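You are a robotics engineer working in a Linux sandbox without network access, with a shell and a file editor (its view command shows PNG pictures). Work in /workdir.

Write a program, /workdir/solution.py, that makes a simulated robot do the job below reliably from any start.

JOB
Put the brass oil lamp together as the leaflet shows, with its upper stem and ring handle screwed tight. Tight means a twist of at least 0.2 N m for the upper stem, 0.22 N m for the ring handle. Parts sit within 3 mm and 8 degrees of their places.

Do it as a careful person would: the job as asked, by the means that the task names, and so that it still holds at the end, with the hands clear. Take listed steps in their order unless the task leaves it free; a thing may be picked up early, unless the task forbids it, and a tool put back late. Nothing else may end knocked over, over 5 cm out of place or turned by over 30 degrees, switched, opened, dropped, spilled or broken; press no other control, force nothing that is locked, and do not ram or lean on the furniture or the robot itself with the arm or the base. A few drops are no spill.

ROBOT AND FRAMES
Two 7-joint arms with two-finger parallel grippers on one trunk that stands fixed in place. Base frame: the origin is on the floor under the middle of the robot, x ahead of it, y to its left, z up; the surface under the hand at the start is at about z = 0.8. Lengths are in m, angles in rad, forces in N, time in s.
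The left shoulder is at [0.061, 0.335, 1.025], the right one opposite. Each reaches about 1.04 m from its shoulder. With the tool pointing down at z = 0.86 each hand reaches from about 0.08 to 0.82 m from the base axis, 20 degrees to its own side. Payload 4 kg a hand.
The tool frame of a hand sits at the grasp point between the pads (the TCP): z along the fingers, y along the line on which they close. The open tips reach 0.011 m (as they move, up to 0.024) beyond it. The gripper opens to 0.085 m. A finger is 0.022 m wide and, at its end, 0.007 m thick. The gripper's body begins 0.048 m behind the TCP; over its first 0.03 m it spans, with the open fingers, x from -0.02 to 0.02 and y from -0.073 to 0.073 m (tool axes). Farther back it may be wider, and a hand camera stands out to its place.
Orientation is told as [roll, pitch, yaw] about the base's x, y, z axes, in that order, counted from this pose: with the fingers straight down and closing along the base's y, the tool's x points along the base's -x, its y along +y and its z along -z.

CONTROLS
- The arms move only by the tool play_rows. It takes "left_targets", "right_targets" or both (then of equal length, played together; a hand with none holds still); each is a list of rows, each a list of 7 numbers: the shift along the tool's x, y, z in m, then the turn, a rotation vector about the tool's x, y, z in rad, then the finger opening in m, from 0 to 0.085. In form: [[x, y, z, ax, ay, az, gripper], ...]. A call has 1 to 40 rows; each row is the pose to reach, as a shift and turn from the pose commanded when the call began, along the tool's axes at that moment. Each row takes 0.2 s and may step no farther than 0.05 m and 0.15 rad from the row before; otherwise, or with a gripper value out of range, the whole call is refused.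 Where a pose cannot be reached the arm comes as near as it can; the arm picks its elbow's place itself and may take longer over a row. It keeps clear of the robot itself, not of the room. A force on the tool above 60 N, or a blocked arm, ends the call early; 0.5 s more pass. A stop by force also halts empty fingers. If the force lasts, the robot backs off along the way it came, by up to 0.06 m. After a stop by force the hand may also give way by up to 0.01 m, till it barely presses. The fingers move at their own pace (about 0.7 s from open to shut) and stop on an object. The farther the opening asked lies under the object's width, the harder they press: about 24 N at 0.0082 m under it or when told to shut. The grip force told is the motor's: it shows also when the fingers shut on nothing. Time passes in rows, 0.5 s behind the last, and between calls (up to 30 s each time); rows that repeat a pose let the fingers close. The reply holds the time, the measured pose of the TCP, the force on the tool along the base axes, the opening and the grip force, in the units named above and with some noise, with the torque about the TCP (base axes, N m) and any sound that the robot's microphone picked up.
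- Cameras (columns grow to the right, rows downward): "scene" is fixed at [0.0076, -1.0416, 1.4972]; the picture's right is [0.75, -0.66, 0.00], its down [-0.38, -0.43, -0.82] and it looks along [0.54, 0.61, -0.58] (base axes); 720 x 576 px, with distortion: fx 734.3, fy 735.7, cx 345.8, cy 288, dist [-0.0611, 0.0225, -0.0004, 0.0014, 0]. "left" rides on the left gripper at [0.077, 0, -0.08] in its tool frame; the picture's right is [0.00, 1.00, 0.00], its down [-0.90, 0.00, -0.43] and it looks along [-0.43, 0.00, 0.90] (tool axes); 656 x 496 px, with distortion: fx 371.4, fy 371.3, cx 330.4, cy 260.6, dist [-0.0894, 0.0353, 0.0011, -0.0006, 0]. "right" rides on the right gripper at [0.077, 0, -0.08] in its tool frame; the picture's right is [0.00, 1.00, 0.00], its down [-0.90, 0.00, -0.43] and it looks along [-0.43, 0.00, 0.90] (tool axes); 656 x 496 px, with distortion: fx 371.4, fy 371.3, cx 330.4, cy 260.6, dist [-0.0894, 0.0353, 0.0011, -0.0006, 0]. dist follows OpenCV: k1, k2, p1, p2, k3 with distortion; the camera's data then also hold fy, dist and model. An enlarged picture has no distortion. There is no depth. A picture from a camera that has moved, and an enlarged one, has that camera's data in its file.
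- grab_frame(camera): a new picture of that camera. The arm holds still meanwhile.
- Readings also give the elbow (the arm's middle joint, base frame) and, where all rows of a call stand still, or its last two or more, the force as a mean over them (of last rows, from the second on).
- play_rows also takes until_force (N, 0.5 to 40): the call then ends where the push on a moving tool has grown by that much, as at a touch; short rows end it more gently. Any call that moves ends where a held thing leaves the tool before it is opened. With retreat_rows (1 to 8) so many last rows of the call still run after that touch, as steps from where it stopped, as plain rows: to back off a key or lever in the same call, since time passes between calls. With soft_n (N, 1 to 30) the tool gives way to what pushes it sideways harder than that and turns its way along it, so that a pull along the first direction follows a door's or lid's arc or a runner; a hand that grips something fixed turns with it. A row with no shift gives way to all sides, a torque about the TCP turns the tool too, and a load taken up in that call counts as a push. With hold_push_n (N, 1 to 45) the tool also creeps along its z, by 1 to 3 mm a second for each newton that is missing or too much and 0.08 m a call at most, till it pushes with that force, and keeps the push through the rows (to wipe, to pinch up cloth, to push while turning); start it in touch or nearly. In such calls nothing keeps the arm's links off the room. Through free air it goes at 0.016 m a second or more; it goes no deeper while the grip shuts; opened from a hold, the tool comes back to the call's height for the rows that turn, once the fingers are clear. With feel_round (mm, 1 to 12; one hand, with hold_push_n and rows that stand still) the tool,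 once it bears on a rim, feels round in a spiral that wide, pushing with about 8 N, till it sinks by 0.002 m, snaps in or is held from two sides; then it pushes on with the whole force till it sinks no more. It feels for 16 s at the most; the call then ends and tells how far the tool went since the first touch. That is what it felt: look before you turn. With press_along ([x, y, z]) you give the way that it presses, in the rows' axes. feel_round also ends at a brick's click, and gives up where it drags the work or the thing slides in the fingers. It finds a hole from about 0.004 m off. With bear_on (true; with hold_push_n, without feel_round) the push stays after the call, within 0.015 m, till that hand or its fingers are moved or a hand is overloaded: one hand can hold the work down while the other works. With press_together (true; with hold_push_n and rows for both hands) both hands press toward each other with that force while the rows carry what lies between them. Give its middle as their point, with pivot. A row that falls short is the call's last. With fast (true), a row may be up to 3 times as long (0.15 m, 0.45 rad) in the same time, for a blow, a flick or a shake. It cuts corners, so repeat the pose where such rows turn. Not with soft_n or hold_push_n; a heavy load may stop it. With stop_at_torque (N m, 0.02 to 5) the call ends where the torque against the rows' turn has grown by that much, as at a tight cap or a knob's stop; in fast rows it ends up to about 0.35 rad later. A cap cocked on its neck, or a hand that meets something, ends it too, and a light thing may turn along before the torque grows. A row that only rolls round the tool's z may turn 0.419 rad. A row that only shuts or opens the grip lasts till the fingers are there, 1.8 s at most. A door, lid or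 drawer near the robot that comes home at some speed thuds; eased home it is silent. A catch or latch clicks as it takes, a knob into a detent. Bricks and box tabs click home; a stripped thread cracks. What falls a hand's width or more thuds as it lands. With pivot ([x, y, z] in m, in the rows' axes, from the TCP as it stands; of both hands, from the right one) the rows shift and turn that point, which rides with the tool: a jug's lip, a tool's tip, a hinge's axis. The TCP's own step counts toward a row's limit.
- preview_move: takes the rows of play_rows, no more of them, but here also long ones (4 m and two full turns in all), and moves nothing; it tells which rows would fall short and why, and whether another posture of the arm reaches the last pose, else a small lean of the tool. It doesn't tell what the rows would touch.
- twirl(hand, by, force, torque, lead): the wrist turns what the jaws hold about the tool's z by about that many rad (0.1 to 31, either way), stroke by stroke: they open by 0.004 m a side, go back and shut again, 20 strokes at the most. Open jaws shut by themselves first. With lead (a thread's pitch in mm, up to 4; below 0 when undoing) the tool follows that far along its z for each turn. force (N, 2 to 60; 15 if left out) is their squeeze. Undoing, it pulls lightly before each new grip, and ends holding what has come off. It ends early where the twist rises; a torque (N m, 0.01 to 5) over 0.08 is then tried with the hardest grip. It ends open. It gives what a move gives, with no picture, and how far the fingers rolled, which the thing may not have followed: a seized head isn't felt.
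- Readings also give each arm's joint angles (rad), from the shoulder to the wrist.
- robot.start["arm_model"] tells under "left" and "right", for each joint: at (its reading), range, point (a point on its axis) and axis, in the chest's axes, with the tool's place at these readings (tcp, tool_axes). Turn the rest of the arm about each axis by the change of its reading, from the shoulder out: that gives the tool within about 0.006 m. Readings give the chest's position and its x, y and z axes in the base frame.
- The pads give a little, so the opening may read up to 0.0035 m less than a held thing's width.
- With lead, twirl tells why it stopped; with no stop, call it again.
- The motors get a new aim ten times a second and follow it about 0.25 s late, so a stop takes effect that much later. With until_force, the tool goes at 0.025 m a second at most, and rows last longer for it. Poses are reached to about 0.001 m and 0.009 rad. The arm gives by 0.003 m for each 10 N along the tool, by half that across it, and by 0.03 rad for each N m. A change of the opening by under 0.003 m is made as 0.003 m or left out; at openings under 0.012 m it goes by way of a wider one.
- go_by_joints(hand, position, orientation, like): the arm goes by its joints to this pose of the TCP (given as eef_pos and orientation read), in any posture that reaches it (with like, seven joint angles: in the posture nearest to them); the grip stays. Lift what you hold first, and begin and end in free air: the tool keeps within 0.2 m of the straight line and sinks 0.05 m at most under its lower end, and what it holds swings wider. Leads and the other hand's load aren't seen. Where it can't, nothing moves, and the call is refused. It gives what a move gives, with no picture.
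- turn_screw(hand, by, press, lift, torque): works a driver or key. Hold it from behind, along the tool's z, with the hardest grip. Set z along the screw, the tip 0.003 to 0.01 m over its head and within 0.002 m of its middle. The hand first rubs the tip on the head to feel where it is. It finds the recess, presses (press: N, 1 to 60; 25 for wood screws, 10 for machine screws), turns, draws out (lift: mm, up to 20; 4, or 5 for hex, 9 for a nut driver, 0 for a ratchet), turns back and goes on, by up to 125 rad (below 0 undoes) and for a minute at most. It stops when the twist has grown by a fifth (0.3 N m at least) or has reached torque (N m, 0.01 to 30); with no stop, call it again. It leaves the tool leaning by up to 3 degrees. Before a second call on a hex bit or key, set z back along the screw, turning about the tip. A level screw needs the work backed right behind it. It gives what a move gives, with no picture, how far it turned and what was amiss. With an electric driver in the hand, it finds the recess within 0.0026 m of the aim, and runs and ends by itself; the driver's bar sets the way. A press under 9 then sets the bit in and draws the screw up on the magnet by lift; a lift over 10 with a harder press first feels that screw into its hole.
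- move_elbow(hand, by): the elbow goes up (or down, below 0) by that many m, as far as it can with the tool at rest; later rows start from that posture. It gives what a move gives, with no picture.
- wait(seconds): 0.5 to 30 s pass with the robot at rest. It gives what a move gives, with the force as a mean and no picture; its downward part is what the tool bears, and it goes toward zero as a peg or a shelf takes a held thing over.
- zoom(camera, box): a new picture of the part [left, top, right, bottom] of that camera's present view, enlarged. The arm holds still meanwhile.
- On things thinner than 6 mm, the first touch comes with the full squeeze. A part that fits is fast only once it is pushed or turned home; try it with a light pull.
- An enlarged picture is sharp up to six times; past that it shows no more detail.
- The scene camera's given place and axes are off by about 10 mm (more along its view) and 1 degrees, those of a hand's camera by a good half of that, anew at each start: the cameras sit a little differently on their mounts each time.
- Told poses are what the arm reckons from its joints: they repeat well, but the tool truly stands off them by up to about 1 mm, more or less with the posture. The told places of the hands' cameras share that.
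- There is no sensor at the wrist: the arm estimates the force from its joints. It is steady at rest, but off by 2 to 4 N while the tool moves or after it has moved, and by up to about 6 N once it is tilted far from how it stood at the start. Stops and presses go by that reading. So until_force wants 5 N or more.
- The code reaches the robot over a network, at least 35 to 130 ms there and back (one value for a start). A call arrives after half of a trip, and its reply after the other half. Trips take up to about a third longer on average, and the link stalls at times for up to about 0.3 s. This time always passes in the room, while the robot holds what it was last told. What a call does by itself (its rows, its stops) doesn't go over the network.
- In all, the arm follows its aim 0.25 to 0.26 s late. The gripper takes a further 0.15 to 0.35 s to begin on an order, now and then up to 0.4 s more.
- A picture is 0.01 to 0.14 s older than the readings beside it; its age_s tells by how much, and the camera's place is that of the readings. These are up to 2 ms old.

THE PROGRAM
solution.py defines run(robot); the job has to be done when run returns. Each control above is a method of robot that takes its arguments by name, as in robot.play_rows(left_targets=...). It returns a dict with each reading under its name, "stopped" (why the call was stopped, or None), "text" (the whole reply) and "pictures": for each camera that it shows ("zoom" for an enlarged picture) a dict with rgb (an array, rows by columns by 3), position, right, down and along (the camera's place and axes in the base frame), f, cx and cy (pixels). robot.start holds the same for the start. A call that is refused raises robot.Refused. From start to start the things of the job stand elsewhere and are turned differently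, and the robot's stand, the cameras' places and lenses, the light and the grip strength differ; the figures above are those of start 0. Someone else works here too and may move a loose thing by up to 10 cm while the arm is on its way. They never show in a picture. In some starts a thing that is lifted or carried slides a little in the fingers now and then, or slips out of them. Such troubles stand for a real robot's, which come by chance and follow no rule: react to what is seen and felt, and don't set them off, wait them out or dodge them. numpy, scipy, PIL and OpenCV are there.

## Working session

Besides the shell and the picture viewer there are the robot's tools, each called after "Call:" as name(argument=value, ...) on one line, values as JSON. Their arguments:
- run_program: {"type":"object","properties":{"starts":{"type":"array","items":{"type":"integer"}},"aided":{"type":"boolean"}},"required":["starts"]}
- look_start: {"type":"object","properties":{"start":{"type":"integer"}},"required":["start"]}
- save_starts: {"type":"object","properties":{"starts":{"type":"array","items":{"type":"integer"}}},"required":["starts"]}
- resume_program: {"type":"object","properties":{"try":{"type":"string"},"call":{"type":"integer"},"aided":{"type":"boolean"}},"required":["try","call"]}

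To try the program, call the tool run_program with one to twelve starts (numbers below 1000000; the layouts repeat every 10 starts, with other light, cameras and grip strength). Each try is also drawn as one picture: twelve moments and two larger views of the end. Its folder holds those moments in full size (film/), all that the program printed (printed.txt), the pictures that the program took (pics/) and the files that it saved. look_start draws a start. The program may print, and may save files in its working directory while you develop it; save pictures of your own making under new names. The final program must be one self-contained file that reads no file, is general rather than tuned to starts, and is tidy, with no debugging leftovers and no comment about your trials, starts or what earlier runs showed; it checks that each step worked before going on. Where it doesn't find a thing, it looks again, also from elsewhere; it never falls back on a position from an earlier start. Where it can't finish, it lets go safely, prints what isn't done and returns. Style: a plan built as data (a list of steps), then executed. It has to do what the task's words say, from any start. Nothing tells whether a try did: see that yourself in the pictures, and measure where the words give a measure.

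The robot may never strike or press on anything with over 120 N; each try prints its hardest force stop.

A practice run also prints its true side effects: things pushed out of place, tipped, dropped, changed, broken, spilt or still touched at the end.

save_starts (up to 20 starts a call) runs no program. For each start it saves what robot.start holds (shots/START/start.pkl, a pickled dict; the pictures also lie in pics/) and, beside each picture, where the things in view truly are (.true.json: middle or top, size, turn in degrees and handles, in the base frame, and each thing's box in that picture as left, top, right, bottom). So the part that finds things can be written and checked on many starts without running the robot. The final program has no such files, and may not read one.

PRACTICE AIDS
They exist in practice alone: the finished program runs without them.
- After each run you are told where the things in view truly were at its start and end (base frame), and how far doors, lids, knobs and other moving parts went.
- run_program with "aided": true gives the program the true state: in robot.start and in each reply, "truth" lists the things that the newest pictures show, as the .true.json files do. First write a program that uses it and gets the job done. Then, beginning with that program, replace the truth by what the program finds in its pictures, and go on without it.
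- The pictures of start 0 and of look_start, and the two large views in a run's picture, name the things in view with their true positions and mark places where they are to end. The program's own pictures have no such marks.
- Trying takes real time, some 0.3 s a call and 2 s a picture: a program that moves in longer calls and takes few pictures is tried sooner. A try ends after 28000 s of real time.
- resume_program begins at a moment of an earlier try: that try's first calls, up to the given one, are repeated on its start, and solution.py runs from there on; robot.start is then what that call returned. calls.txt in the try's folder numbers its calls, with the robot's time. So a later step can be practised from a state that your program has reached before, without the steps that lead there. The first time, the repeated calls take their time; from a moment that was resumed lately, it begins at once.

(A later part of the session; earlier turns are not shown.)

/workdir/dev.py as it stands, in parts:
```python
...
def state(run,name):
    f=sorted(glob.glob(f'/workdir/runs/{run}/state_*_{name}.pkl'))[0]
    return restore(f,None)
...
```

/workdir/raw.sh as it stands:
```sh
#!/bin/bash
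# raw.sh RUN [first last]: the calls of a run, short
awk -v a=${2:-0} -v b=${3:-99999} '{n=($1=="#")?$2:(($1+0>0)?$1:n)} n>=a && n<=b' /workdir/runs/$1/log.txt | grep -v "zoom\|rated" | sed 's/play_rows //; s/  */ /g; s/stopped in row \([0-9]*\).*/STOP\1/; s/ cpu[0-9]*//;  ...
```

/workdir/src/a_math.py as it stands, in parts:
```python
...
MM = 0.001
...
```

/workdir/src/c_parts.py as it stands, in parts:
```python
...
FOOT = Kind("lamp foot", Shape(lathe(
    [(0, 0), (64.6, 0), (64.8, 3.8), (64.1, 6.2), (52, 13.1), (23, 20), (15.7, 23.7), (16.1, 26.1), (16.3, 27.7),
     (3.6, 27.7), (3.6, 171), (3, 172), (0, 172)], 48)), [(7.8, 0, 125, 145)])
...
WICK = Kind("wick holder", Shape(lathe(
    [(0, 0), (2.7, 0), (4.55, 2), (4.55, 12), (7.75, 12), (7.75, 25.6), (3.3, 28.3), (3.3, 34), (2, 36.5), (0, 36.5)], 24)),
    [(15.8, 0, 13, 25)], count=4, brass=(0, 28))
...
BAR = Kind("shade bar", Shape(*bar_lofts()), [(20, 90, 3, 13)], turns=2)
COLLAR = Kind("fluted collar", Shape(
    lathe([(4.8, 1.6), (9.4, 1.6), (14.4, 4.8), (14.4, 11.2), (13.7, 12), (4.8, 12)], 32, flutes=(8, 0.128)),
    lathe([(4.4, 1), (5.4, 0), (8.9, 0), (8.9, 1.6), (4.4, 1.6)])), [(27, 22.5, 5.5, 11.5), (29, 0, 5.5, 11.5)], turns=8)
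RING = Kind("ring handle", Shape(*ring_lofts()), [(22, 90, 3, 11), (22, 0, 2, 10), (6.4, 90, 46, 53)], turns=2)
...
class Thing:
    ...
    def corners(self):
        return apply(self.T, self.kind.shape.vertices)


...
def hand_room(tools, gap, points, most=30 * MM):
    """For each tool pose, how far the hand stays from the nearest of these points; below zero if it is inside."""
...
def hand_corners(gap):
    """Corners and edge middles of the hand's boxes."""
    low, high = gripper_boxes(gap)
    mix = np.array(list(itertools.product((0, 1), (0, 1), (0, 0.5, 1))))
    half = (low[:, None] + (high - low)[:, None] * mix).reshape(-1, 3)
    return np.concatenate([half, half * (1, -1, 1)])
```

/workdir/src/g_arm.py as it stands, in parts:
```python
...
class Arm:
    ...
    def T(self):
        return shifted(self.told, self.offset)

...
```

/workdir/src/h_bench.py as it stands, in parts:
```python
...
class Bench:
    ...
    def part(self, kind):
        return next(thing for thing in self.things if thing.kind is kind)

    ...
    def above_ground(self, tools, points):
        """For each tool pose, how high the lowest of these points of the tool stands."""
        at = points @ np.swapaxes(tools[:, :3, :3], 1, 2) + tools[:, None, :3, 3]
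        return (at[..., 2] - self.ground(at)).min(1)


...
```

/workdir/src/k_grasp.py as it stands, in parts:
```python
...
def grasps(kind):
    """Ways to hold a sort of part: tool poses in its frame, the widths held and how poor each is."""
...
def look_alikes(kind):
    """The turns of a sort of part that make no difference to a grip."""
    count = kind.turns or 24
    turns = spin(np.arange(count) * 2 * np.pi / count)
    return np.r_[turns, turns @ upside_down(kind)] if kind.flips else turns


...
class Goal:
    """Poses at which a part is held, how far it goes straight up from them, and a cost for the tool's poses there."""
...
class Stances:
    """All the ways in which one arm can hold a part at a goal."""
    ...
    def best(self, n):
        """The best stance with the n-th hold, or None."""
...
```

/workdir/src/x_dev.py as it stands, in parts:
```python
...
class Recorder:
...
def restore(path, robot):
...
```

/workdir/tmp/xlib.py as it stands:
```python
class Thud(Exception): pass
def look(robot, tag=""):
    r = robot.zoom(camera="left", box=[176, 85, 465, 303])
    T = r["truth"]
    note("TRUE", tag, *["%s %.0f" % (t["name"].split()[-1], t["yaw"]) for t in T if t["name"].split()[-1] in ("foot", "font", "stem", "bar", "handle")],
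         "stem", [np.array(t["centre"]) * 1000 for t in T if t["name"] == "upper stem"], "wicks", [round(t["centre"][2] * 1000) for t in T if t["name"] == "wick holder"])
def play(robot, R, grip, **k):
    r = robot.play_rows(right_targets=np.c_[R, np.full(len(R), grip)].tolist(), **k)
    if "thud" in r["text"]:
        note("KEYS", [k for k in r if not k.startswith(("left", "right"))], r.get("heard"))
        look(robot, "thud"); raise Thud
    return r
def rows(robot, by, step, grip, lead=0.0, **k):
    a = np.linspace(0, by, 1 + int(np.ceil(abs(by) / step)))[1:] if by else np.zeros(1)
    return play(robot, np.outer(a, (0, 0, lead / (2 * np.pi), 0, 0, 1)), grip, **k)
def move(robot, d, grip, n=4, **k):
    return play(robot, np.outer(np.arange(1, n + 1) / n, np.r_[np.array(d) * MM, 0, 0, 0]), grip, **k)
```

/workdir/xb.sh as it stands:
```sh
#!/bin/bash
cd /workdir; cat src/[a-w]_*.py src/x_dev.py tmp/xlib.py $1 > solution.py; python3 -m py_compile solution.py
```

```bash
cd /workdir; W=125 ./raw.sh 033_start41 | awk 'NR<=12 || (NR>=29 && NR%2==0) || /TRUE/' | head -75
```

```text
1 t778 r n1 [g25.8] -> [598.6 -29.8 994.6] F [-1. -0.1 0.3] M [-0.2 -0.03 0.02] gap 26.8/3 
2 t780 r n1 [g22.5] -> [598.6 -29.8 994.6] F [-0.8 -0.1 0.2] M [-0.2 -0.05 0.01] gap 26.8/19 
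3 t780 r n1 [g19.5] -> [598.6 -29.8 994.6] F [-0.7 -0.1 0.2] M [-0.19 -0.05 0.01] gap 26.8/31 
4 t782 r n1 [g16.5] -> [598.6 -29.8 994.6] F [-0.5 0. 0.2] M [-0.18 -0.02 -0.01] gap 26.8/40 
5 t783 r n1 [g0.] -> [598.6 -29.8 994.6] F [-0.8 -0.1 0.3] M [-0.25 -0.1 0.04] gap 26.8/40 
6 t784 r n1 [g44.] -> [598.6 -29.8 994.6] F [-0.6 -0.1 0.2] M [-0.21 -0.04 0. ] gap 43.6/0 
7 t785 r n1 [g25.] -> [598.6 -29.8 994.7] F [-0.6 -0.1 0.2] M [-0.21 -0.04 0. ] gap 26.8/20 
8 t786 r n1 [g44.] -> [598.6 -29.8 994.6] F [-0.7 -0.1 0.2] M [-0.2 -0.04 0. ] gap 44.0/0 
9 t788 r n1 [g24.] -> [598.6 -29.8 994.7] F [-0.7 -0.1 0.3] M [-0.2 -0.03 0. ] gap 26.8/19 
10 t789 r n1 [g44.] -> [598.6 -29.8 994.6] F [-0.7 -0.1 0.2] M [-0.2 -0.05 0.01] gap 44.0/0 
11 t791 r n1 [g23.] -> [598.6 -29.8 994.7] F [-0.6 -0.1 0.3] M [-0.19 -0.04 -0.01] gap 26.8/20 
12 t792 r n1 [g44.] -> [598.6 -29.8 994.6] F [-0.6 -0.1 0.2] M [-0.2 -0.04 0.01] gap 44.0/0 
# 29 TRUE unwound foot -90 font -105 bar -93 stem -35 handle -39 stem ([ 598. -30. 1000.]) wicks (946 946 946 946)
30 t834 r n1 [g0.] -> [598.3 -29.6 996.9] F [-0.6 0.4 -0.3] M [-0.12 -0.09 0.07] gap 25.6/41 
32 t837 r n4 [ 0. 0. -1. 0. 0. 0. 0.] -> [598.3 -29.6 996.9] F [-0.4 0.5 0.6] M [-0.09 -0.09 0.06] gap 25.6/41 
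34 t841 r n4 [0. 0. 1. 0. 0. 0. 0.] -> [598.4 -29.6 996.9] F [-1.2 0.6 -0.3] M [-0.17 -0.14 0.09] gap 25.6/40 
36 t843 r n4 [-1. 0. 0. 0. 0. 0. 0.] -> [598.3 -29.6 996.9] F [-0.6 -0.5 -0.2] M [-0.18 -0.12 0.08] gap 25.6/41 
38 t846 r n4 [1. 0. 0. 0. 0. 0. 0.] -> [598.3 -29.6 996.9] F [-1. 0.2 -0.2] M [-0.07 -0.09 0.07] gap 25.6/41 
40 t849 r n4 [ 0. -1. 0. 0. 0. 0. 0.] -> [598.4 -29.6 996.9] F [-1. 0.6 -0.2] M [-0.12 -0.14 0.09] gap 25.6/41 
42 t852 r n4 [0. 1. 0. 0. 0. 0. 0.] -> [598.3 -29.6 996.9] F [-0.9 0.4 -0.3] M [-0.06 -0.09 0.08] gap 25.6/41 
# 43 TRUE pushed 1 foot -90 font -105 bar -93 stem -35 handle -39 stem ([ 598. -30. 1000.]) wicks (946 946 946 946)
44 t853 r n4 [0. 0. 2. 0. 0. 0. 0.] -> [598.3 -29.6 996.9] F [-1.3 0.2 1.9] M [-0.02 -0.05 0.05] gap 25.6/40 
46 t856 r n4 [ 0. 0. -2. 0. 0. 0. 0.] -> [598.3 -29.6 996.9] F [-0.9 0.3 -5.7] M [-0.03 -0.13 0.09] gap 25.6/41 
48 t859 r n4 [2. 0. 0. 0. 0. 0. 0.] -> [598.4 -29.6 996.9] F [-3. -2.4 -0.3] M [-0.1 -0.13 0.07] gap 25.6/40 
50 t862 r n4 [-2. 0. 0. 0. 0. 0. 0.] -> [598.3 -29.6 996.9] F [ 1. 2.4 -0.2] M [-0.14 -0.07 0.05] gap 25.6/41 
52 t865 r n4 [0. 2. 0. 0. 0. 0. 0.] -> [598.4 -29.6 996.9] F [-4.1 0.2 -0.3] M [-0.1 -0.16 0.07] gap 25.6/41 
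54 t868 r n4 [ 0. -2. 0. 0. 0. 0. 0.] -> [598.2 -29.6 997. ] F [ 3.9 1.9 -0.3] M [-0.09 -0.03 0.07] gap 25.6/41 
# 56 TRUE pushed 2 foot -90 font -105 bar -93 stem -35 handle -39 stem ([ 598. -30. 1000.]) wicks (946 946 946 946)
58 t872 r n4 [ 0. 0. -3. 0. 0. 0. 0.] -> [598.3 -29.6 996.9] F [-0.7 0.5 -0.3] M [-0.05 -0.12 0.06] gap 25.6/40 
60 t875 r n4 [0. 0. 3. 0. 0. 0. 0.] -> [598.4 -29.6 996.9] F [-2.2 0.2 -0.3] M [-0.12 -0.12 0.07] gap 25.6/41 
62 t878 r n4 [-3. 0. 0. 0. 0. 0. 0.] -> [598.4 -29.5 996.9] F [-1.1 -0.1 -0.2] M [-0.16 -0.09 0.04] gap 25.6/41 
64 t880 r n4 [3. 0. 0. 0. 0. 0. 0.] -> [598.3 -29.6 997. ] F [-1.5 0.4 -0.4] M [-0.03 -0.12 0.07] gap 25.6/40 
66 t883 r n4 [ 0. -3. 0. 0. 0. 0. 0.] -> [598.4 -29.6 997. ] F [-1.3 0.4 -0.5] M [-0.08 -0.02 0.08] gap 25.6/41 
68 t886 r n4 [0. 3. 0. 0. 0. 0. 0.] -> [598.3 -29.6 997. ] F [-1. 0.5 -0.6] M [-0.08 -0.04 0.01] gap 25.6/41 
# 69 TRUE pushed 3 foot -90 font -105 bar -93 stem -35 handle -39 stem ([ 598. -30. 1000.]) wicks (946 946 946 946)
70 t888 r n4 [0. 0. 1. 0. 0. 0. 0.] -> [598.3 -29.6 997. ] F [-1.3 0.3 1.3] M [-0.08 0. 0.03] gap 25.6/41 
72 t891 r n4 [ 0. 0. -1. 0. 0. 0. 44.] -> [598.6 -29.7 996.7] F [-0.1 -0.1 0.9] M [-0.11 0. -0.01] gap 44.8/0 
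74 t894 r n4 [1. 0. 0. 0. 0. 0. 0.] -> [598.7 -29.6 996.4] F [ 1.7 -1.1 0.7] M [-0.2 0.02 0.06] gap 25.6/41 
76 t896 r n4 [-1. 0. 0. 0. 0. 0. 44.] -> [598.7 -29.7 996.4] F [-0.7 0.3 1. ] M [-0.17 -0.07 0.02] gap 44.8/0 
78 t900 r n4 [0. 1. 0. 0. 0. 0. 0.] -> [598.7 -29.7 996.5] F [-0.9 0.1 1.4] M [-0.13 -0.05 0.02] gap 25.6/41 
80 t902 r n4 [ 0. -1. 0. 0. 0. 0. 44.] -> [598.6 -29.6 996.5] F [ 0.4 -0.2 0. ] M [-0.13 0.01 0.05] gap 44.8/0 
82 t906 r n4 [ 0. 0. -1. 0. 0. 0. 0.] -> [598.6 -29.7 996.5] F [ 0.3 -0.1 -2.9] M [-0.14 -0.04 0.07] gap 25.6/41 
84 t909 r n4 [ 0. 0. 1. 0. 0. 0. 44.] -> [598.6 -30. 996.5] F [-0.6 0.4 1.8] M [-0.17 -0.13 -0.04] gap 44.8/0 
# 86 TRUE released 1 foot -90 font -105 bar -93 stem -35 handle -39 stem ([ 598. -30. 1000.]) wicks (946 946 946 946)
88 t914 r n1 [g44.] -> [598.6 -29.8 994.3] F [ 0.5 -0.5 1.4] M [ 0.02 0.05 -0.07] gap 44.8/0 
90 t916 r n1 [g0.] -> [598.5 -29.8 997.2] F [-0.2 0.3 2.6] M [-0.1 0.03 -0.23] gap 25.6/42 
92 t920 r n1 [g44.] -> [598.4 -29.7 997.2] F [-0.3 0.3 0.3] M [-0.09 -0.02 -0.22] gap 44.8/0 
94 t923 r n1 [g0.] -> [598.4 -29.8 996.9] F [0.7 0.3 1.6] M [-0.14 0.14 -0.05] gap 25.6/41 
96 t925 r n1 [g44.] -> [599.9 -30.6 996.5] F [0. 0.8 1.5] M [-0.26 0.02 0.02] gap 44.8/0 
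98 t928 r n1 [g0.] -> [598.4 -30. 996.7] F [0. 0. 1.8] M [-0.1 -0.06 -0.06] gap 25.6/40 
100 t931 r n1 [g44.] -> [598.5 -30. 997. ] F [-0.1 -0.3 1.3] M [-0.09 -0.09 -0.06] gap 44.8/0 
102 t935 r n1 [g0.] -> [598.4 -30. 996.7] F [ 0.3 -0.2 1.5] M [-0.14 -0.03 0.03] gap 25.6/41 
# 103 TRUE released 2 foot -90 font -105 bar -93 stem -35 handle -39 stem ([ 598. -30. 1000.]) wicks (946 946 946 946)
104 t936 r n4 [0. 0. 3. 0. 0. 0. 0.] -> [598.4 -30. 996.7] F [-0.3 -0.4 5.7] M [-0.16 0.03 0.03] gap 25.6/41 
106 t939 r n4 [ 0. 0. -3. 0. 0. 0. 44.] -> [598.3 -29.9 996.7] F [ 0.6 -0.8 -0.5] M [ 0.02 0.03 -0.05] gap 44.8/0 
108 t942 r n4 [3. 0. 0. 0. 0. 0. 0.] -> [598.5 -29.9 996.8] F [-0.7 -4.4 0.1] M [ 0.02 -0.04 -0.01] gap 25.6/41 
110 t944 r n4 [-3. 0. 0. 0. 0. 0. 44.] -> [598.1 -29.3 997.5] F [-0.6 0. 1.7] M [-0.2 -0.11 -0.04] gap 44.8/0 
112 t947 r n4 [0. 3. 0. 0. 0. 0. 0.] -> [598.7 -29.8 996.9] F [-6.3 -0.9 2.9] M [-0.17 -0.3 -0.08] gap 25.6/41 
114 t950 r n4 [ 0. -3. 0. 0. 0. 0. 44.] -> [598.6 -29.7 996.9] F [ 0.5 -0.7 1.1] M [-0.13 0.04 -0.08] gap 44.8/0 
116 t953 r n4 [ 0. 0. -3. 0. 0. 0. 0.] -> [598.7 -29.7 996.9] F [ 0.6 -0.6 -3.6] M [-0.14 -0.03 -0.05] gap 25.6/41 
118 t956 r n4 [ 0. 0. 3. 0. 0. 0. 44.] -> [598.6 -29.7 996.9] F [ 0.4 -0.3 0.9] M [-0.07 0.01 -0.07] gap 44.8/0 
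# 120 TRUE released 3 foot -90 font -105 bar -93 stem -35 handle -39 stem ([ 598. -30. 1000.]) wicks (946 946 946 946)
```

```bash
cd /workdir
ls runs/031_start4{0,2,3}/state_* | xargs -n1 basename | tr '\n' ' '; cat > tmp/p1.py <<'E'
from dev import *
import dev
def why(b,arms,thing):
    holds,widths,costs=grasps(thing.kind)
    print(thing.kind.name, thing.middle/MM, 'axis', thing.T[:3,2], 'lowest', (thing.corners[:,2].min()-b.table)/MM, 'holds',len(holds))
    for arm in arms.values():
        picks=Stances(b,arm,thing,Goal(thing.T@look_alikes(thing.kind),0.035),holds,widths)
        some=np.nonzero(np.isfinite(picks.bound))[0]
        clear=max(b.above_ground(t,hand_corners(w+4*MM)).max() for t,w in zip(picks.tools,widths))
        rooms=[hand_room(picks.tools[n][np.isfinite(picks.rough[n])],widths[n]+6*MM,picks.points,10*MM).max() for n in some]
        ok=[n for n in some if picks.best(n)]
        print(' ',arm.hand,'clear %.1f'%(clear/MM),'reach',len(some),'best room',np.round(np.max(rooms,initial=-1)/MM,1),'ok',len(ok))
if __name__=='__main__':
    b,arms=state('031_start42','trouble'); why(b,arms,b.part(BAR)); print(b.spot, b.part(FOOT).T[:3,3])
    b,arms=restore(sorted(glob.glob('runs/031_start43/state_*trouble.pkl'))[-1],None); why(b,arms,b.part(COLLAR))
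    b,arms=state('031_start40','s13'); why(b,arms,b.part(RING))
    b,arms=restore(sorted(glob.glob('runs/031_start41/state_*trouble.pkl'))[1],None)
    for t in b.loose:
        if t.kind is WICK: why(b,arms,t)
E
python3 -m tmp.p1
```

```text
state_0142_survey.pkl state_0176_s0.pkl state_0189_trouble.pkl state_0288_s1.pkl state_0314_s2.pkl state_0338_s3.pkl state_0362_s4.pkl state_0386_s5.pkl state_0410_s6.pkl state_0433_s7.pkl state_0456_s8.pkl state_0481_s9.pkl state_0502_trouble.pkl state_0515_s10.pkl state_0624_s11.pkl state_0649_s12.pkl state_0673_s13.pkl state_0711_trouble.pkl state_0760_trouble.pkl state_0773_trouble.pkl state_0774_trouble.pkl state_0775_trouble.pkl state_0776_trouble.pkl state_0777_trouble.pkl state_0155_survey.pkl state_0155_trouble.pkl state_0143_survey.pkl state_0161_s0.pkl state_0190_s1.pkl state_0220_s2.pkl state_0243_s3.pkl state_0266_s4.pkl state_0290_s5.pkl state_0313_s6.pkl state_0336_s7.pkl state_0359_s8.pkl state_0385_s9.pkl state_0408_s10.pkl state_0545_trouble.pkl state_0739_s11.pkl state_0764_s12.pkl state_0764_trouble.pkl shade bar [605.4263 -43.7394 808.4304] axis [0.0014 0.0017 1.    ] lowest 0.1864367603767736 holds 165
  left clear 4.4 reach 17 best room 10.0 ok 17
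  right clear 4.4 reach 17 best room 10.0 ok 16
[ 0.6032 -0.025   0.8002] [ 0.7117 -0.0267  0.8001]
fluted collar [ 620.2724 -394.3286  807.4106] axis [ 0.0003 -0.0012 -1.    ] lowest 0.8823222459395375 holds 558
  left clear 0.8 reach 0 best room -1000.0 ok 0
  right clear 0.8 reach 0 best room -1000.0 ok 0
ring handle [ 564.9363 -349.9089  824.3045] axis [-0.2065 -0.958  -0.1991] lowest 15.912501805718682 holds 643
  left clear 10.1 reach 11 best room 10.0 ok 0
  right clear 10.1 reach 71 best room 10.0 ok 42
wick holder [ 555.4368 -101.2956  808.2277] axis [ 0.9902 -0.1391  0.0069] lowest 0.24628379906743714 holds 269
  left clear -2.7 reach 0 best room -1000.0 ok 0
  right clear -2.7 reach 0 best room -1000.0 ok 0
wick holder [579.9337  55.9517 808.5757] axis [ 0.5716 -0.8205 -0.0102] lowest 0.5714766014226491 holds 269
  left clear 2.4 reach 10 best room -6.5 ok 0
  right clear 2.4 reach 10 best room -6.5 ok 0
```

```bash
cd /workdir && cat > tmp/x3.py <<'E'
def run(robot):
    robot = Recorder(robot)
    rng = np.random.default_rng(1)
    try:
        for k in range(5):
            rows(robot, 3.14, .4, .044); rows(robot, 0, 0, .023); rows(robot, -3.14, .2, .023, .00125); rows(robot, 0, 0, .044)
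        look(robot, "unwound")
        at = np.zeros(3)
        for k in range(25):
            to = np.r_[rng.normal(0, 0.7, 2), 0]
            move(robot, to - at, .044, 1); at = to
            rows(robot, 0, 0, 0.0)
            for n in range(3):
                a = np.r_[np.linspace(0, 3.14, 17)[1:], np.linspace(3.14, 0, 17)[1:]]
                play(robot, np.outer(a, (0, 0, .0016 / 6.28, 0, 0, 1)), 0.0)
            rows(robot, 0, 0, 0.044)
            if k % 5 == 4: look(robot, "round %d" % k)
    except Thud:
        pass
E
./xb.sh tmp/x3.py; grep -B3 "left the tool" runs/015_*/log.txt runs/031_*/log.txt | cut -c1-230
```

```text
runs/015_start37/log.txt-213 t356 play_rows l n1 [0. 0. 0. 0. 0. 0. 0.]  -> [715.9 339.1 844. ] F [-1.6  0.7  1.2] M [-0.07  0.04 -0.14] gap 23.2/34 
runs/015_start37/log.txt-# 213 cpu52 gripped 23.20 24.20 [-0.22 -0.14 -0.32]
runs/015_start37/log.txt-214 t358 play_rows l n5 [ 26.82  -0.11 -22.49   0.     0.     0.     0.  ]  -> [715.8 338.8 879.3] F [-1.5  0.   0.1] M [-0.14  0.05 -0.23] gap 23.2/35 
runs/015_start37/log.txt:215 t361 go_by_joints l {'position': [0.712, 0.142, 1.1]} -> [753.4 221.6 986.1] F [-2.  -0.6  2.5] M [0.26 0.1  0.14] gap 0.0/25 stopped (left hand): the held thing left the tool; the commanded pose is no
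runs/015_start37/log.txt:    TEXT stopped (left hand): the held thing left the tool; the commanded pose is now the measured one
--
runs/031_start40/log.txt-187 t314 play_rows l n1 [0. 0. 0. 0. 0. 0. 0.]  -> [501.1 162.3 846.4] F [-0.6  1.   0.8] M [-0.15 -0.19 -0.58] gap 32.7/35 
runs/031_start40/log.txt-# 187 cpu49 gripped 32.70 32.50 34.8
runs/031_start40/log.txt-188 t315 play_rows l n5 [ 26.62   0.   -22.41   0.     0.     0.     0.  ]  -> [501.  162.5 881.4] F [-1.6  2.1 -1. ] M [-0.11 -0.36 -0.62] gap 32.7/34 
runs/031_start40/log.txt:189 t317 play_rows l n4 [ 91.35  -0.02 -76.9    0.01  -0.09  -0.09   0.  ]  -> [502.3 162.3 987. ] F [-2.7  1.1 -0.4] M [ 0.07 -0.41 -0.8 ] gap 0.0/27 stopped in row 4 (left hand): the held thing left the 
```

Call:
resume_program(try="031_start41", call=466, aided=true)

```text
start 41: the program ran to its end; ended at 1449 s after 176 calls; force stops 0; side effects: none; picture: runs/034_start41/film.png
truly, at the start (base frame, m): lamp foot middle [0.7, -0.01, 0.886], turned -90.0 degrees; baluster middle [0.585, 0.2, 0.833], turned -90.0 degrees; drip pan middle [0.68, 0.355, 0.821], turned -96.0 degrees; brass bead middle [0.562, 0.123, 0.823], turned -165.0 degrees; oil font middle [0.71, 0.16, 0.834], turned -45.0 degrees; wick holder middle [0.57, 0.32, 0.822], turned -90.0 degrees; wick holder middle [0.57, 0.27, 0.822], turned -90.0 degrees; wick holder middle [0.556, 0.382, 0.808], turned 177.0 degrees; wick holder middle [0.62, 0.27, 0.822], turned -90.0 degrees; font lid middle [0.605, -0.135, 0.824], turned 150.0 degrees; shade bar middle [0.666, -0.207, 0.822], turned -93.0 degrees; fluted collar middle [0.659, -0.338, 0.82], turned -157.0 degrees; lamp shade middle [0.752, -0.181, 0.85], turned -3.0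 degrees; lamp shade middle [0.748, -0.256, 0.85], turned -3.0 degrees; upper stem middle [0.567, -0.24, 0.826], turned 90.0 degrees; ring handle middle [0.711, -0.265, 0.822], turned -39.0 degrees
truly, at the end (base frame, m): lamp foot middle [0.598, -0.029, 0.886], turned -90.0 degrees; baluster middle [0.598, -0.029, 0.847], turned 121.0 degrees; drip pan middle [0.598, -0.029, 0.874], turned 127.0 degrees; brass bead middle [0.598, -0.029, 0.891], turned -110.0 degrees; oil font middle [0.597, -0.029, 0.92], turned -105.0 degrees; wick holder middle [0.653, -0.044, 0.946], turned -90.0 degrees; wick holder middle [0.582, -0.086, 0.946], turned -87.0 degrees; wick holder middle [0.612, 0.027, 0.946], turned 79.0 degrees; wick holder middle [0.541, -0.015, 0.946], turned -105.0 degrees; font lid middle [0.598, -0.029, 0.95], turned 8.0 degrees; shade bar middle [0.666, -0.207, 0.822], turned -93.0 degrees; fluted collar middle [0.659, -0.338, 0.82], turned -157.0 degrees; lamp shade middle [0.752, -0.181, 0.85], turned -3.0 degrees; lamp shade middle [0.748, -0.256, 0.85], turned -3.0 degrees; upper stem middle [0.598, -0.029, 1.001], turned 145.0 degrees; ring handle middle [0.711, -0.265, 0.822], turned -39.0 degrees
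```

```bash
cd /workdir && for s in 34 35 37; do echo == $s; W=175 ./raw.sh 015_start$s 330 460 | grep -B1 -A2 "until_force': [0-9]\b.*" | grep -v "^--" | grep "TOUCH\|STOP\|thud\|#" | head -24; done; W=175 ./raw.sh 015_start35 394 401; W=175 ./raw.sh 020_start34 484 492
```

```text
== 34
# 351 over [0.12 0.19 0.08] [ 0.19 0.06 -0.08]
# 352 entry False [-0.28 -0.41 -7.42]
# 354 seat False [-0.08 -0.81 -1.22]
# 377 over [ 0.38 0.79 -0.23] [-0.01 -0.36 0.16]
# 378 entry False [ 0.78 -0.51 -8.23]
# 380 seat False [ 0.58 -0.01 -1.23]
# 405 over [ 0.47 -0.16 0.2 ] [ 0. -0.25 -0.09]
# 406 entry False [ 0.07 0.14 -8.1 ]
# 408 slide False [-0.43 -0.26 5.2 ]
409 t602 r n11 [-1.29 0. 10.13 -0.24 0.01 -0.12 0. ] {'until_force': 7} -> [623.3 -91. 976.2] F [ 0. -1.5 1.3] M [ 0.31 -0.16 0.08] gap 19.3/23 STOP11
# 409 seat True [ 0.17 0.14 -0.8 ]
== 35
# 342 over [ 0.4 0.33 -0.23] [-0.28 -0.19 0.14]
# 343 entry False [-0.3 -0.57 -7.83]
# 345 seat False [ 0.2 -0.27 -1.33]
# 368 over [ 0.73 0.14 -0.27] [0.14 0.3 0.05]
# 369 entry False [-0.47 0.04 -7.67]
# 371 seat False [-0.37 -1.06 -3.27]
# 394 over [-0.16 -0.1 -0.39] [ 0.13 0.15 -0.01]
# 395 entry False [-0.26 0. -7.39]
# 397 seat False [ 0.84 -0.1 -1.59]
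== 37
394 t600 l n4 [-0.44 0.31 7.5 -0.03 0.31 -0.01 0. ] -> [608.6 158.7 983. ] F [-1. -1.5 0.7] M [ 0.17 -0.03 -0.02] gap 16.0/28 
# 394 over [-0.16 -0.1 -0.39] [ 0.13 0.15 -0.01]
395 t603 l n12 [-0.14 -0.19 11.61 -0.03 0.2 -0.01 0. ] {'until_force': 6} -> [608.5 158.8 972. ] F [ 0.1 -1.1 0.3] M [ 0.06 -0.05 -0.05] gap 16.0/28 
# 395 entry False [-0.26 0. -7.39]
397 t606 l n10 [-0.03 -0.2 9.61 0.2 -0.21 -0.01 0. ] {'until_force': 7} -> [609.6 158.7 965.8] F [-0.7 0.2 5.6] M [ 0.16 0.17 -0.03] gap 16.0/28 
# 397 seat False [ 0.84 -0.1 -1.59]
399 t608 l n1 [g33.8] -> [609.6 158.8 965.8] F [-0.3 -0.3 -0.4] M [ 0.17 -0.01 0.02] gap 33.6/0 
 TEXT heard: thud, thud
400 t609 l n4 [ 0.91 0.27 -44.99 0. 0. 0. 33.8 ] -> [ 608.1 157.9 1007.2] F [-0.9 -0.7 -0.6] M [ 0. -0.09 -0.06] gap 33.6/0 
 TEXT heard: thud
484 t758 r n23 [ 7.82 0.88 2.09 1.26 -0.09 179.92 0. ] {0.25} -> [619.7 -91.9 994.7] F [-1.7 0. 0.1] M [ 0.11 -0.11 0.12] gap 25.6/23 STOP15
# 484 rolled 1.73 STOP15
485 t759 wait r {'seconds': 0.5} -> [619.7 -92. 994.7] F [-2.8 0.4 0.1] M [ 0.1 -0.09 0.13] gap 25.6/23 
486 t760 r n1 [g40.] -> [619.6 -92. 994.7] F [-0.8 1.4 -0.2] M [-0.02 -0.14 0.11] gap 39.6/0 
# 487 CHECKPOINT snug
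488 t762 r n1 [g0.] -> [619.6 -91.9 993.9] F [-2.3 2.6 -0.3] M [-0.06 -0.16 0.14] gap 25.6/22 
489 t763 r n1 [7.05 1.12 0.06 0.02 1.09 1.72 0. ] -> [624.1 -91.8 995.4] F [-8.5 0.2 1. ] M [-0.04 -0.15 0.13] gap 25.6/23 
# 489 q7 -13.29
490 t763 r n1 [ 2.69 0. 1.67 -0.16 0.63 1.72 0. ] -> [626.4 -90.9 995.9] F [-9.4 0.2 4.8] M [-0.01 -0.1 0. ] gap 25.6/23 
 TEXT heard: thud
# 490 q7 -14.90
491 t764 r n1 [ 0.22 0.36 2.2 -0.29 -0.28 1.72 0. ] -> [626.4 -90.3 995.8] F [-8.4 0.9 7. ] M [-0.11 0.12 -0.05] gap 25.6/23 
# 491 q7 -16.27
492 t765 r n1 [ 0.14 0.93 2.1 0.23 0. 1.72 0. ] -> [626.4 -91.1 995.6] F [-9.5 0.5 9.6] M [ 0.23 0.08 -0.03] gap 25.6/23 
# 492 q7 -17.71
```

```bash
cd /workdir && cat > tmp/x4.py <<'E'
def run(robot):
    robot = Recorder(robot)
    try:
        for k in range(2):
            rows(robot, 3.14, .4, .044); rows(robot, 0, 0, .023); rows(robot, -3.14, .2, .023, .00125); rows(robot, 0, 0, .044)
        look(robot, "unwound")
        rows(robot, 0, 0, 0.0)
        for a in (4, 5, 6, 8, 10, 13):
            for d in ((1, 0, 0), (-1, 0, 0), (0, 1, 0), (0, -1, 0)):
                move(robot, np.array(d) * a, 0.0, 6); look(robot, "pushed %d" % a); move(robot, -np.array(d) * a, 0.0, 6)
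        for a in (4, 6, 8, 10):
            move(robot, (0, 0, -a), 0.0, 6); look(robot, "lifted %d" % a); move(robot, (0, 0, a), 0.0, 6)
    except Thud:
        pass
E
./xb.sh tmp/x4.py
```

```text
(no output)
```

Call:
resume_program(try="031_start41", call=466, aided=true)

```text
start 41: the program ran to its end; ended at 904 s after 94 calls; force stops 0; side effects: velon stem is still touched; picture: runs/035_start41/film.png
truly, at the start (base frame, m): lamp foot middle [0.7, -0.01, 0.886], turned -90.0 degrees; baluster middle [0.585, 0.2, 0.833], turned -90.0 degrees; drip pan middle [0.68, 0.355, 0.821], turned -96.0 degrees; brass bead middle [0.562, 0.123, 0.823], turned -165.0 degrees; oil font middle [0.71, 0.16, 0.834], turned -45.0 degrees; wick holder middle [0.57, 0.32, 0.822], turned -90.0 degrees; wick holder middle [0.57, 0.27, 0.822], turned -90.0 degrees; wick holder middle [0.556, 0.382, 0.808], turned 177.0 degrees; wick holder middle [0.62, 0.27, 0.822], turned -90.0 degrees; font lid middle [0.605, -0.135, 0.824], turned 150.0 degrees; shade bar middle [0.666, -0.207, 0.822], turned -93.0 degrees; fluted collar middle [0.659, -0.338, 0.82], turned -157.0 degrees; lamp shade middle [0.752, -0.181, 0.85], turned -3.0 degrees; lamp shade middle [0.748, -0.256, 0.85], turned -3.0 degrees; upper stem middle [0.567, -0.24, 0.826], turned 90.0 degrees; ring handle middle [0.711, -0.265, 0.822], turned -39.0 degrees
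truly, at the end (base frame, m): lamp foot middle [0.598, -0.03, 0.886], turned -90.0 degrees; baluster middle [0.598, -0.03, 0.847], turned 121.0 degrees; drip pan middle [0.598, -0.03, 0.874], turned 127.0 degrees; brass bead middle [0.598, -0.03, 0.891], turned -110.0 degrees; oil font middle [0.597, -0.03, 0.92], turned -104.0 degrees; wick holder middle [0.653, -0.044, 0.946], turned -90.0 degrees; wick holder middle [0.583, -0.086, 0.946], turned -87.0 degrees; wick holder middle [0.612, 0.027, 0.946], turned 79.0 degrees; wick holder middle [0.541, -0.015, 0.946], turned -104.0 degrees; font lid middle [0.598, -0.029, 0.95], turned 8.0 degrees; shade bar middle [0.666, -0.207, 0.822], turned -93.0 degrees; fluted collar middle [0.659, -0.338, 0.82], turned -157.0 degrees; lamp shade middle [0.752, -0.181, 0.85], turned -3.0 degrees; lamp shade middle [0.748, -0.256, 0.85], turned -3.0 degrees; upper stem middle [0.598, -0.03, 0.999], turned -35.0 degrees; ring handle middle [0.711, -0.265, 0.822], turned -39.0 degrees
```

```bash
cd /workdir && W=135 ./raw.sh 035_start41 10 | awk 'NR%3!=1 || /thud|KEYS/' | sed 's/foot -90 //; s/bar -93 //; s/handle -39 //' | tail -50
```

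```text
20 t812 r n6 [ 0. -4. 0. 0. 0. 0. 0.] -> [597.7 -30.1 995.4] F [7.1 0.4 0.6] M [-0.15 0.13 0.03] gap 25.6/41 
# 21 TRUE pushed 4 font -105 stem -35 stem ([598. -30. 999.]) wicks (947 946 946 946)
23 t816 r n6 [5. 0. 0. 0. 0. 0. 0.] -> [598.5 -29.7 995.2] F [-3.1 -7. 2.5] M [-0.17 0.1 -0.09] gap 25.6/40 
# 24 TRUE pushed 5 font -105 stem -35 stem ([598. -29. 999.]) wicks (946 946 946 946)
26 t819 r n6 [-5. 0. 0. 0. 0. 0. 0.] -> [598.1 -30.9 995.4] F [5.3 4.3 0.7] M [ 0.08 0.09 -0.07] gap 25.6/41 
# 27 TRUE pushed 5 font -105 stem -35 stem ([598. -30. 999.]) wicks (947 946 947 946)
29 t823 r n6 [0. 5. 0. 0. 0. 0. 0.] -> [598.8 -30. 995.4] F [-6.5 -1.5 2.2] M [-0.08 0.01 -0.08] gap 25.6/40 
# 30 TRUE pushed 5 font -105 stem -35 stem ([599. -30. 999.]) wicks (946 946 946 946)
32 t827 r n6 [ 0. -5. 0. 0. 0. 0. 0.] -> [597.2 -30.3 995.5] F [7.4 0.7 0.7] M [-0.11 -0.03 -0.01] gap 25.6/41 
# 33 TRUE pushed 5 font -105 stem -35 stem ([ 597. -30. 1000.]) wicks (947 946 947 946)
35 t831 r n6 [6. 0. 0. 0. 0. 0. 0.] -> [598.8 -28.9 995.7] F [-2.6 -7.4 1.2] M [-0.43 0.05 -0.08] gap 25.6/42 
# 36 TRUE pushed 6 font -105 stem -35 stem ([ 599. -28. 1000.]) wicks (947 947 946 947)
38 t834 r n6 [-6. 0. 0. 0. 0. 0. 0.] -> [597.4 -31.2 995.7] F [4.6 5.7 0.1] M [ 0.08 -0.05 0. ] gap 25.6/41 
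# 39 TRUE pushed 6 font -105 stem -35 stem ([ 597. -31. 1000.]) wicks (947 946 947 946)
41 t838 r n6 [0. 6. 0. 0. 0. 0. 0.] -> [600. -30.1 995.7] F [-8.2 -1. 2.3] M [-0.31 0.05 0.04] gap 25.6/41 
# 42 TRUE pushed 6 font -105 stem -35 stem ([ 600. -29. 1000.]) wicks (946 947 946 947)
44 t842 r n6 [ 0. -6. 0. 0. 0. 0. 0.] -> [596.1 -30.3 996. ] F [ 7.6 -0.6 0.7] M [-0.15 -0.11 -0.04] gap 25.6/41 
# 45 TRUE pushed 6 font -105 stem -35 stem ([ 596. -29. 1000.]) wicks (948 947 947 946)
47 t846 r n6 [8. 0. 0. 0. 0. 0. 0.] -> [599.2 -27.3 996.2] F [-3.8 -9.4 3.1] M [-0.2 -0.02 -0.15] gap 25.6/41 
# 48 TRUE pushed 8 foot -91 font -105 stem -35 stem ([ 599. -27. 1000.]) wicks (947 948 946 947)
50 t849 r n6 [-8. 0. 0. 0. 0. 0. 0.] -> [596.8 -32.5 995.9] F [5.1 7. 1.1] M [-0.05 0.01 0.05] gap 25.6/41 
# 51 TRUE pushed 8 foot -91 font -105 stem -35 stem ([ 597. -32. 1000.]) wicks (947 946 948 947)
53 t853 r n6 [0. 8. 0. 0. 0. 0. 0.] -> [600.7 -30. 995.8] F [-8.9 -0.3 3. ] M [-0.25 0.29 -0.11] gap 25.6/41 
# 54 TRUE pushed 8 font -105 stem -35 stem ([ 600. -29. 1000.]) wicks (946 947 947 948)
56 t857 r n6 [ 0. -8. 0. 0. 0. 0. 0.] -> [595.3 -29.9 996. ] F [ 8.7 -1.5 1.5] M [ 0.05 -0.26 0. ] gap 25.6/41 
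# 57 TRUE pushed 8 font -105 stem -35 stem ([ 595. -29. 1000.]) wicks (948 947 947 946)
59 t860 r n6 [10. 0. 0. 0. 0. 0. 0.] -> [599.9 -25.3 996.8] F [-3.3 -8.8 3.5] M [-0.24 0.07 0.02] gap 25.6/40 
# 60 TRUE pushed 10 font -105 stem -35 stem ([ 600. -24. 1001.]) wicks (948 949 946 948)
62 t864 r n6 [-10. 0. 0. 0. 0. 0. 0.] -> [596.4 -33.8 996.4] F [4.3 7.8 1.1] M [ 0. -0.02 -0.12] gap 25.6/41 
# 63 TRUE pushed 10 font -105 stem -35 stem ([ 596. -33. 1000.]) wicks (948 946 949 947)
65 t868 r n6 [ 0. 10. 0. 0. 0. 0. 0.] -> [602.3 -29.8 996.4] F [-10.3 -0.5 3.4] M [-0.12 0.33 -0.15] gap 25.6/41 
# 66 TRUE pushed 10 font -105 stem -35 stem ([ 602. -29. 1000.]) wicks (946 948 947 949)
68 t872 r n6 [ 0. -10. 0. 0. 0. 0. 0.] -> [594.1 -29.8 996.3] F [ 9.4 -1.3 1.2] M [-0.06 -0.33 -0.14] gap 25.6/41 
# 69 TRUE pushed 10 font -105 stem -35 stem ([ 594. -29. 1000.]) wicks (949 947 948 946)
71 t876 r n6 [13. 0. 0. 0. 0. 0. 0.] -> [600.5 -23. 997.4] F [ -3.4 -10. 3.9] M [-0.09 0.05 -0.01] gap 25.6/41 
# 72 TRUE pushed 13 font -105 stem -35 stem ([ 601. -22. 1002.]) wicks (949 951 946 949)
74 t879 r n6 [-13. 0. 0. 0. 0. 0. 0.] -> [595.2 -36.4 997.1] F [3.9 8.6 0.1] M [-0.01 -0.01 0.01] gap 25.6/41 
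# 75 TRUE pushed 13 font -105 stem -35 stem ([ 595. -37. 1001.]) wicks (949 946 951 948)
77 t883 r n6 [ 0. 13. 0. 0. 0. 0. 0.] -> [604.5 -30. 996.9] F [-11. 0.4 4.3] M [-0.16 0.24 0.01] gap 25.6/41 
# 78 TRUE pushed 13 font -104 stem -35 stem ([ 604. -29. 1001.]) wicks (946 949 948 950)
80 t887 r n6 [ 0. -13. 0. 0. 0. 0. 0.] -> [590.6 -29.1 997.4] F [10. -1.3 0.3] M [-0.15 -0.15 -0.09] gap 25.6/41 
# 81 TRUE pushed 13 font -104 stem -35 stem ([ 590. -29. 1002.]) wicks (951 948 949 946)
83 t891 r n6 [ 0. 0. -4. 0. 0. 0. 0.] -> [598.2 -30.2 994.9] F [-1.7 -0.3 -8.9] M [-0.04 -0.17 -0.04] gap 25.6/41 
# 84 TRUE lifted 4 font -104 stem -35 stem ([598. -30. 999.]) wicks (946 946 946 946)
86 t894 r n6 [ 0. 0. -6. 0. 0. 0. 0.] -> [598.3 -30.2 994.9] F [ -2.2 -0.2 -12.9] M [-0.04 -0.22 -0.04] gap 25.6/40 
# 87 TRUE lifted 6 font -104 stem -35 stem ([598. -30. 999.]) wicks (946 946 946 946)
89 t898 r n6 [ 0. 0. -8. 0. 0. 0. 0.] -> [598.3 -30.2 994.9] F [ -1.9 -0.1 -15.8] M [-0.06 -0.22 -0.03] gap 25.6/41 
# 90 TRUE lifted 8 font -104 stem -35 stem ([598. -30. 999.]) wicks (946 946 946 946)
92 t902 r n6 [ 0. 0. -10. 0. 0. 0. 0.] -> [598.3 -30.2 995. ] F [ -1.4 0.3 -18.5] M [-0.07 -0.2 -0.03] gap 25.6/41 
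# 93 TRUE lifted 10 font -104 stem -35 stem ([598. -30. 999.]) wicks (946 946 946 946)
```

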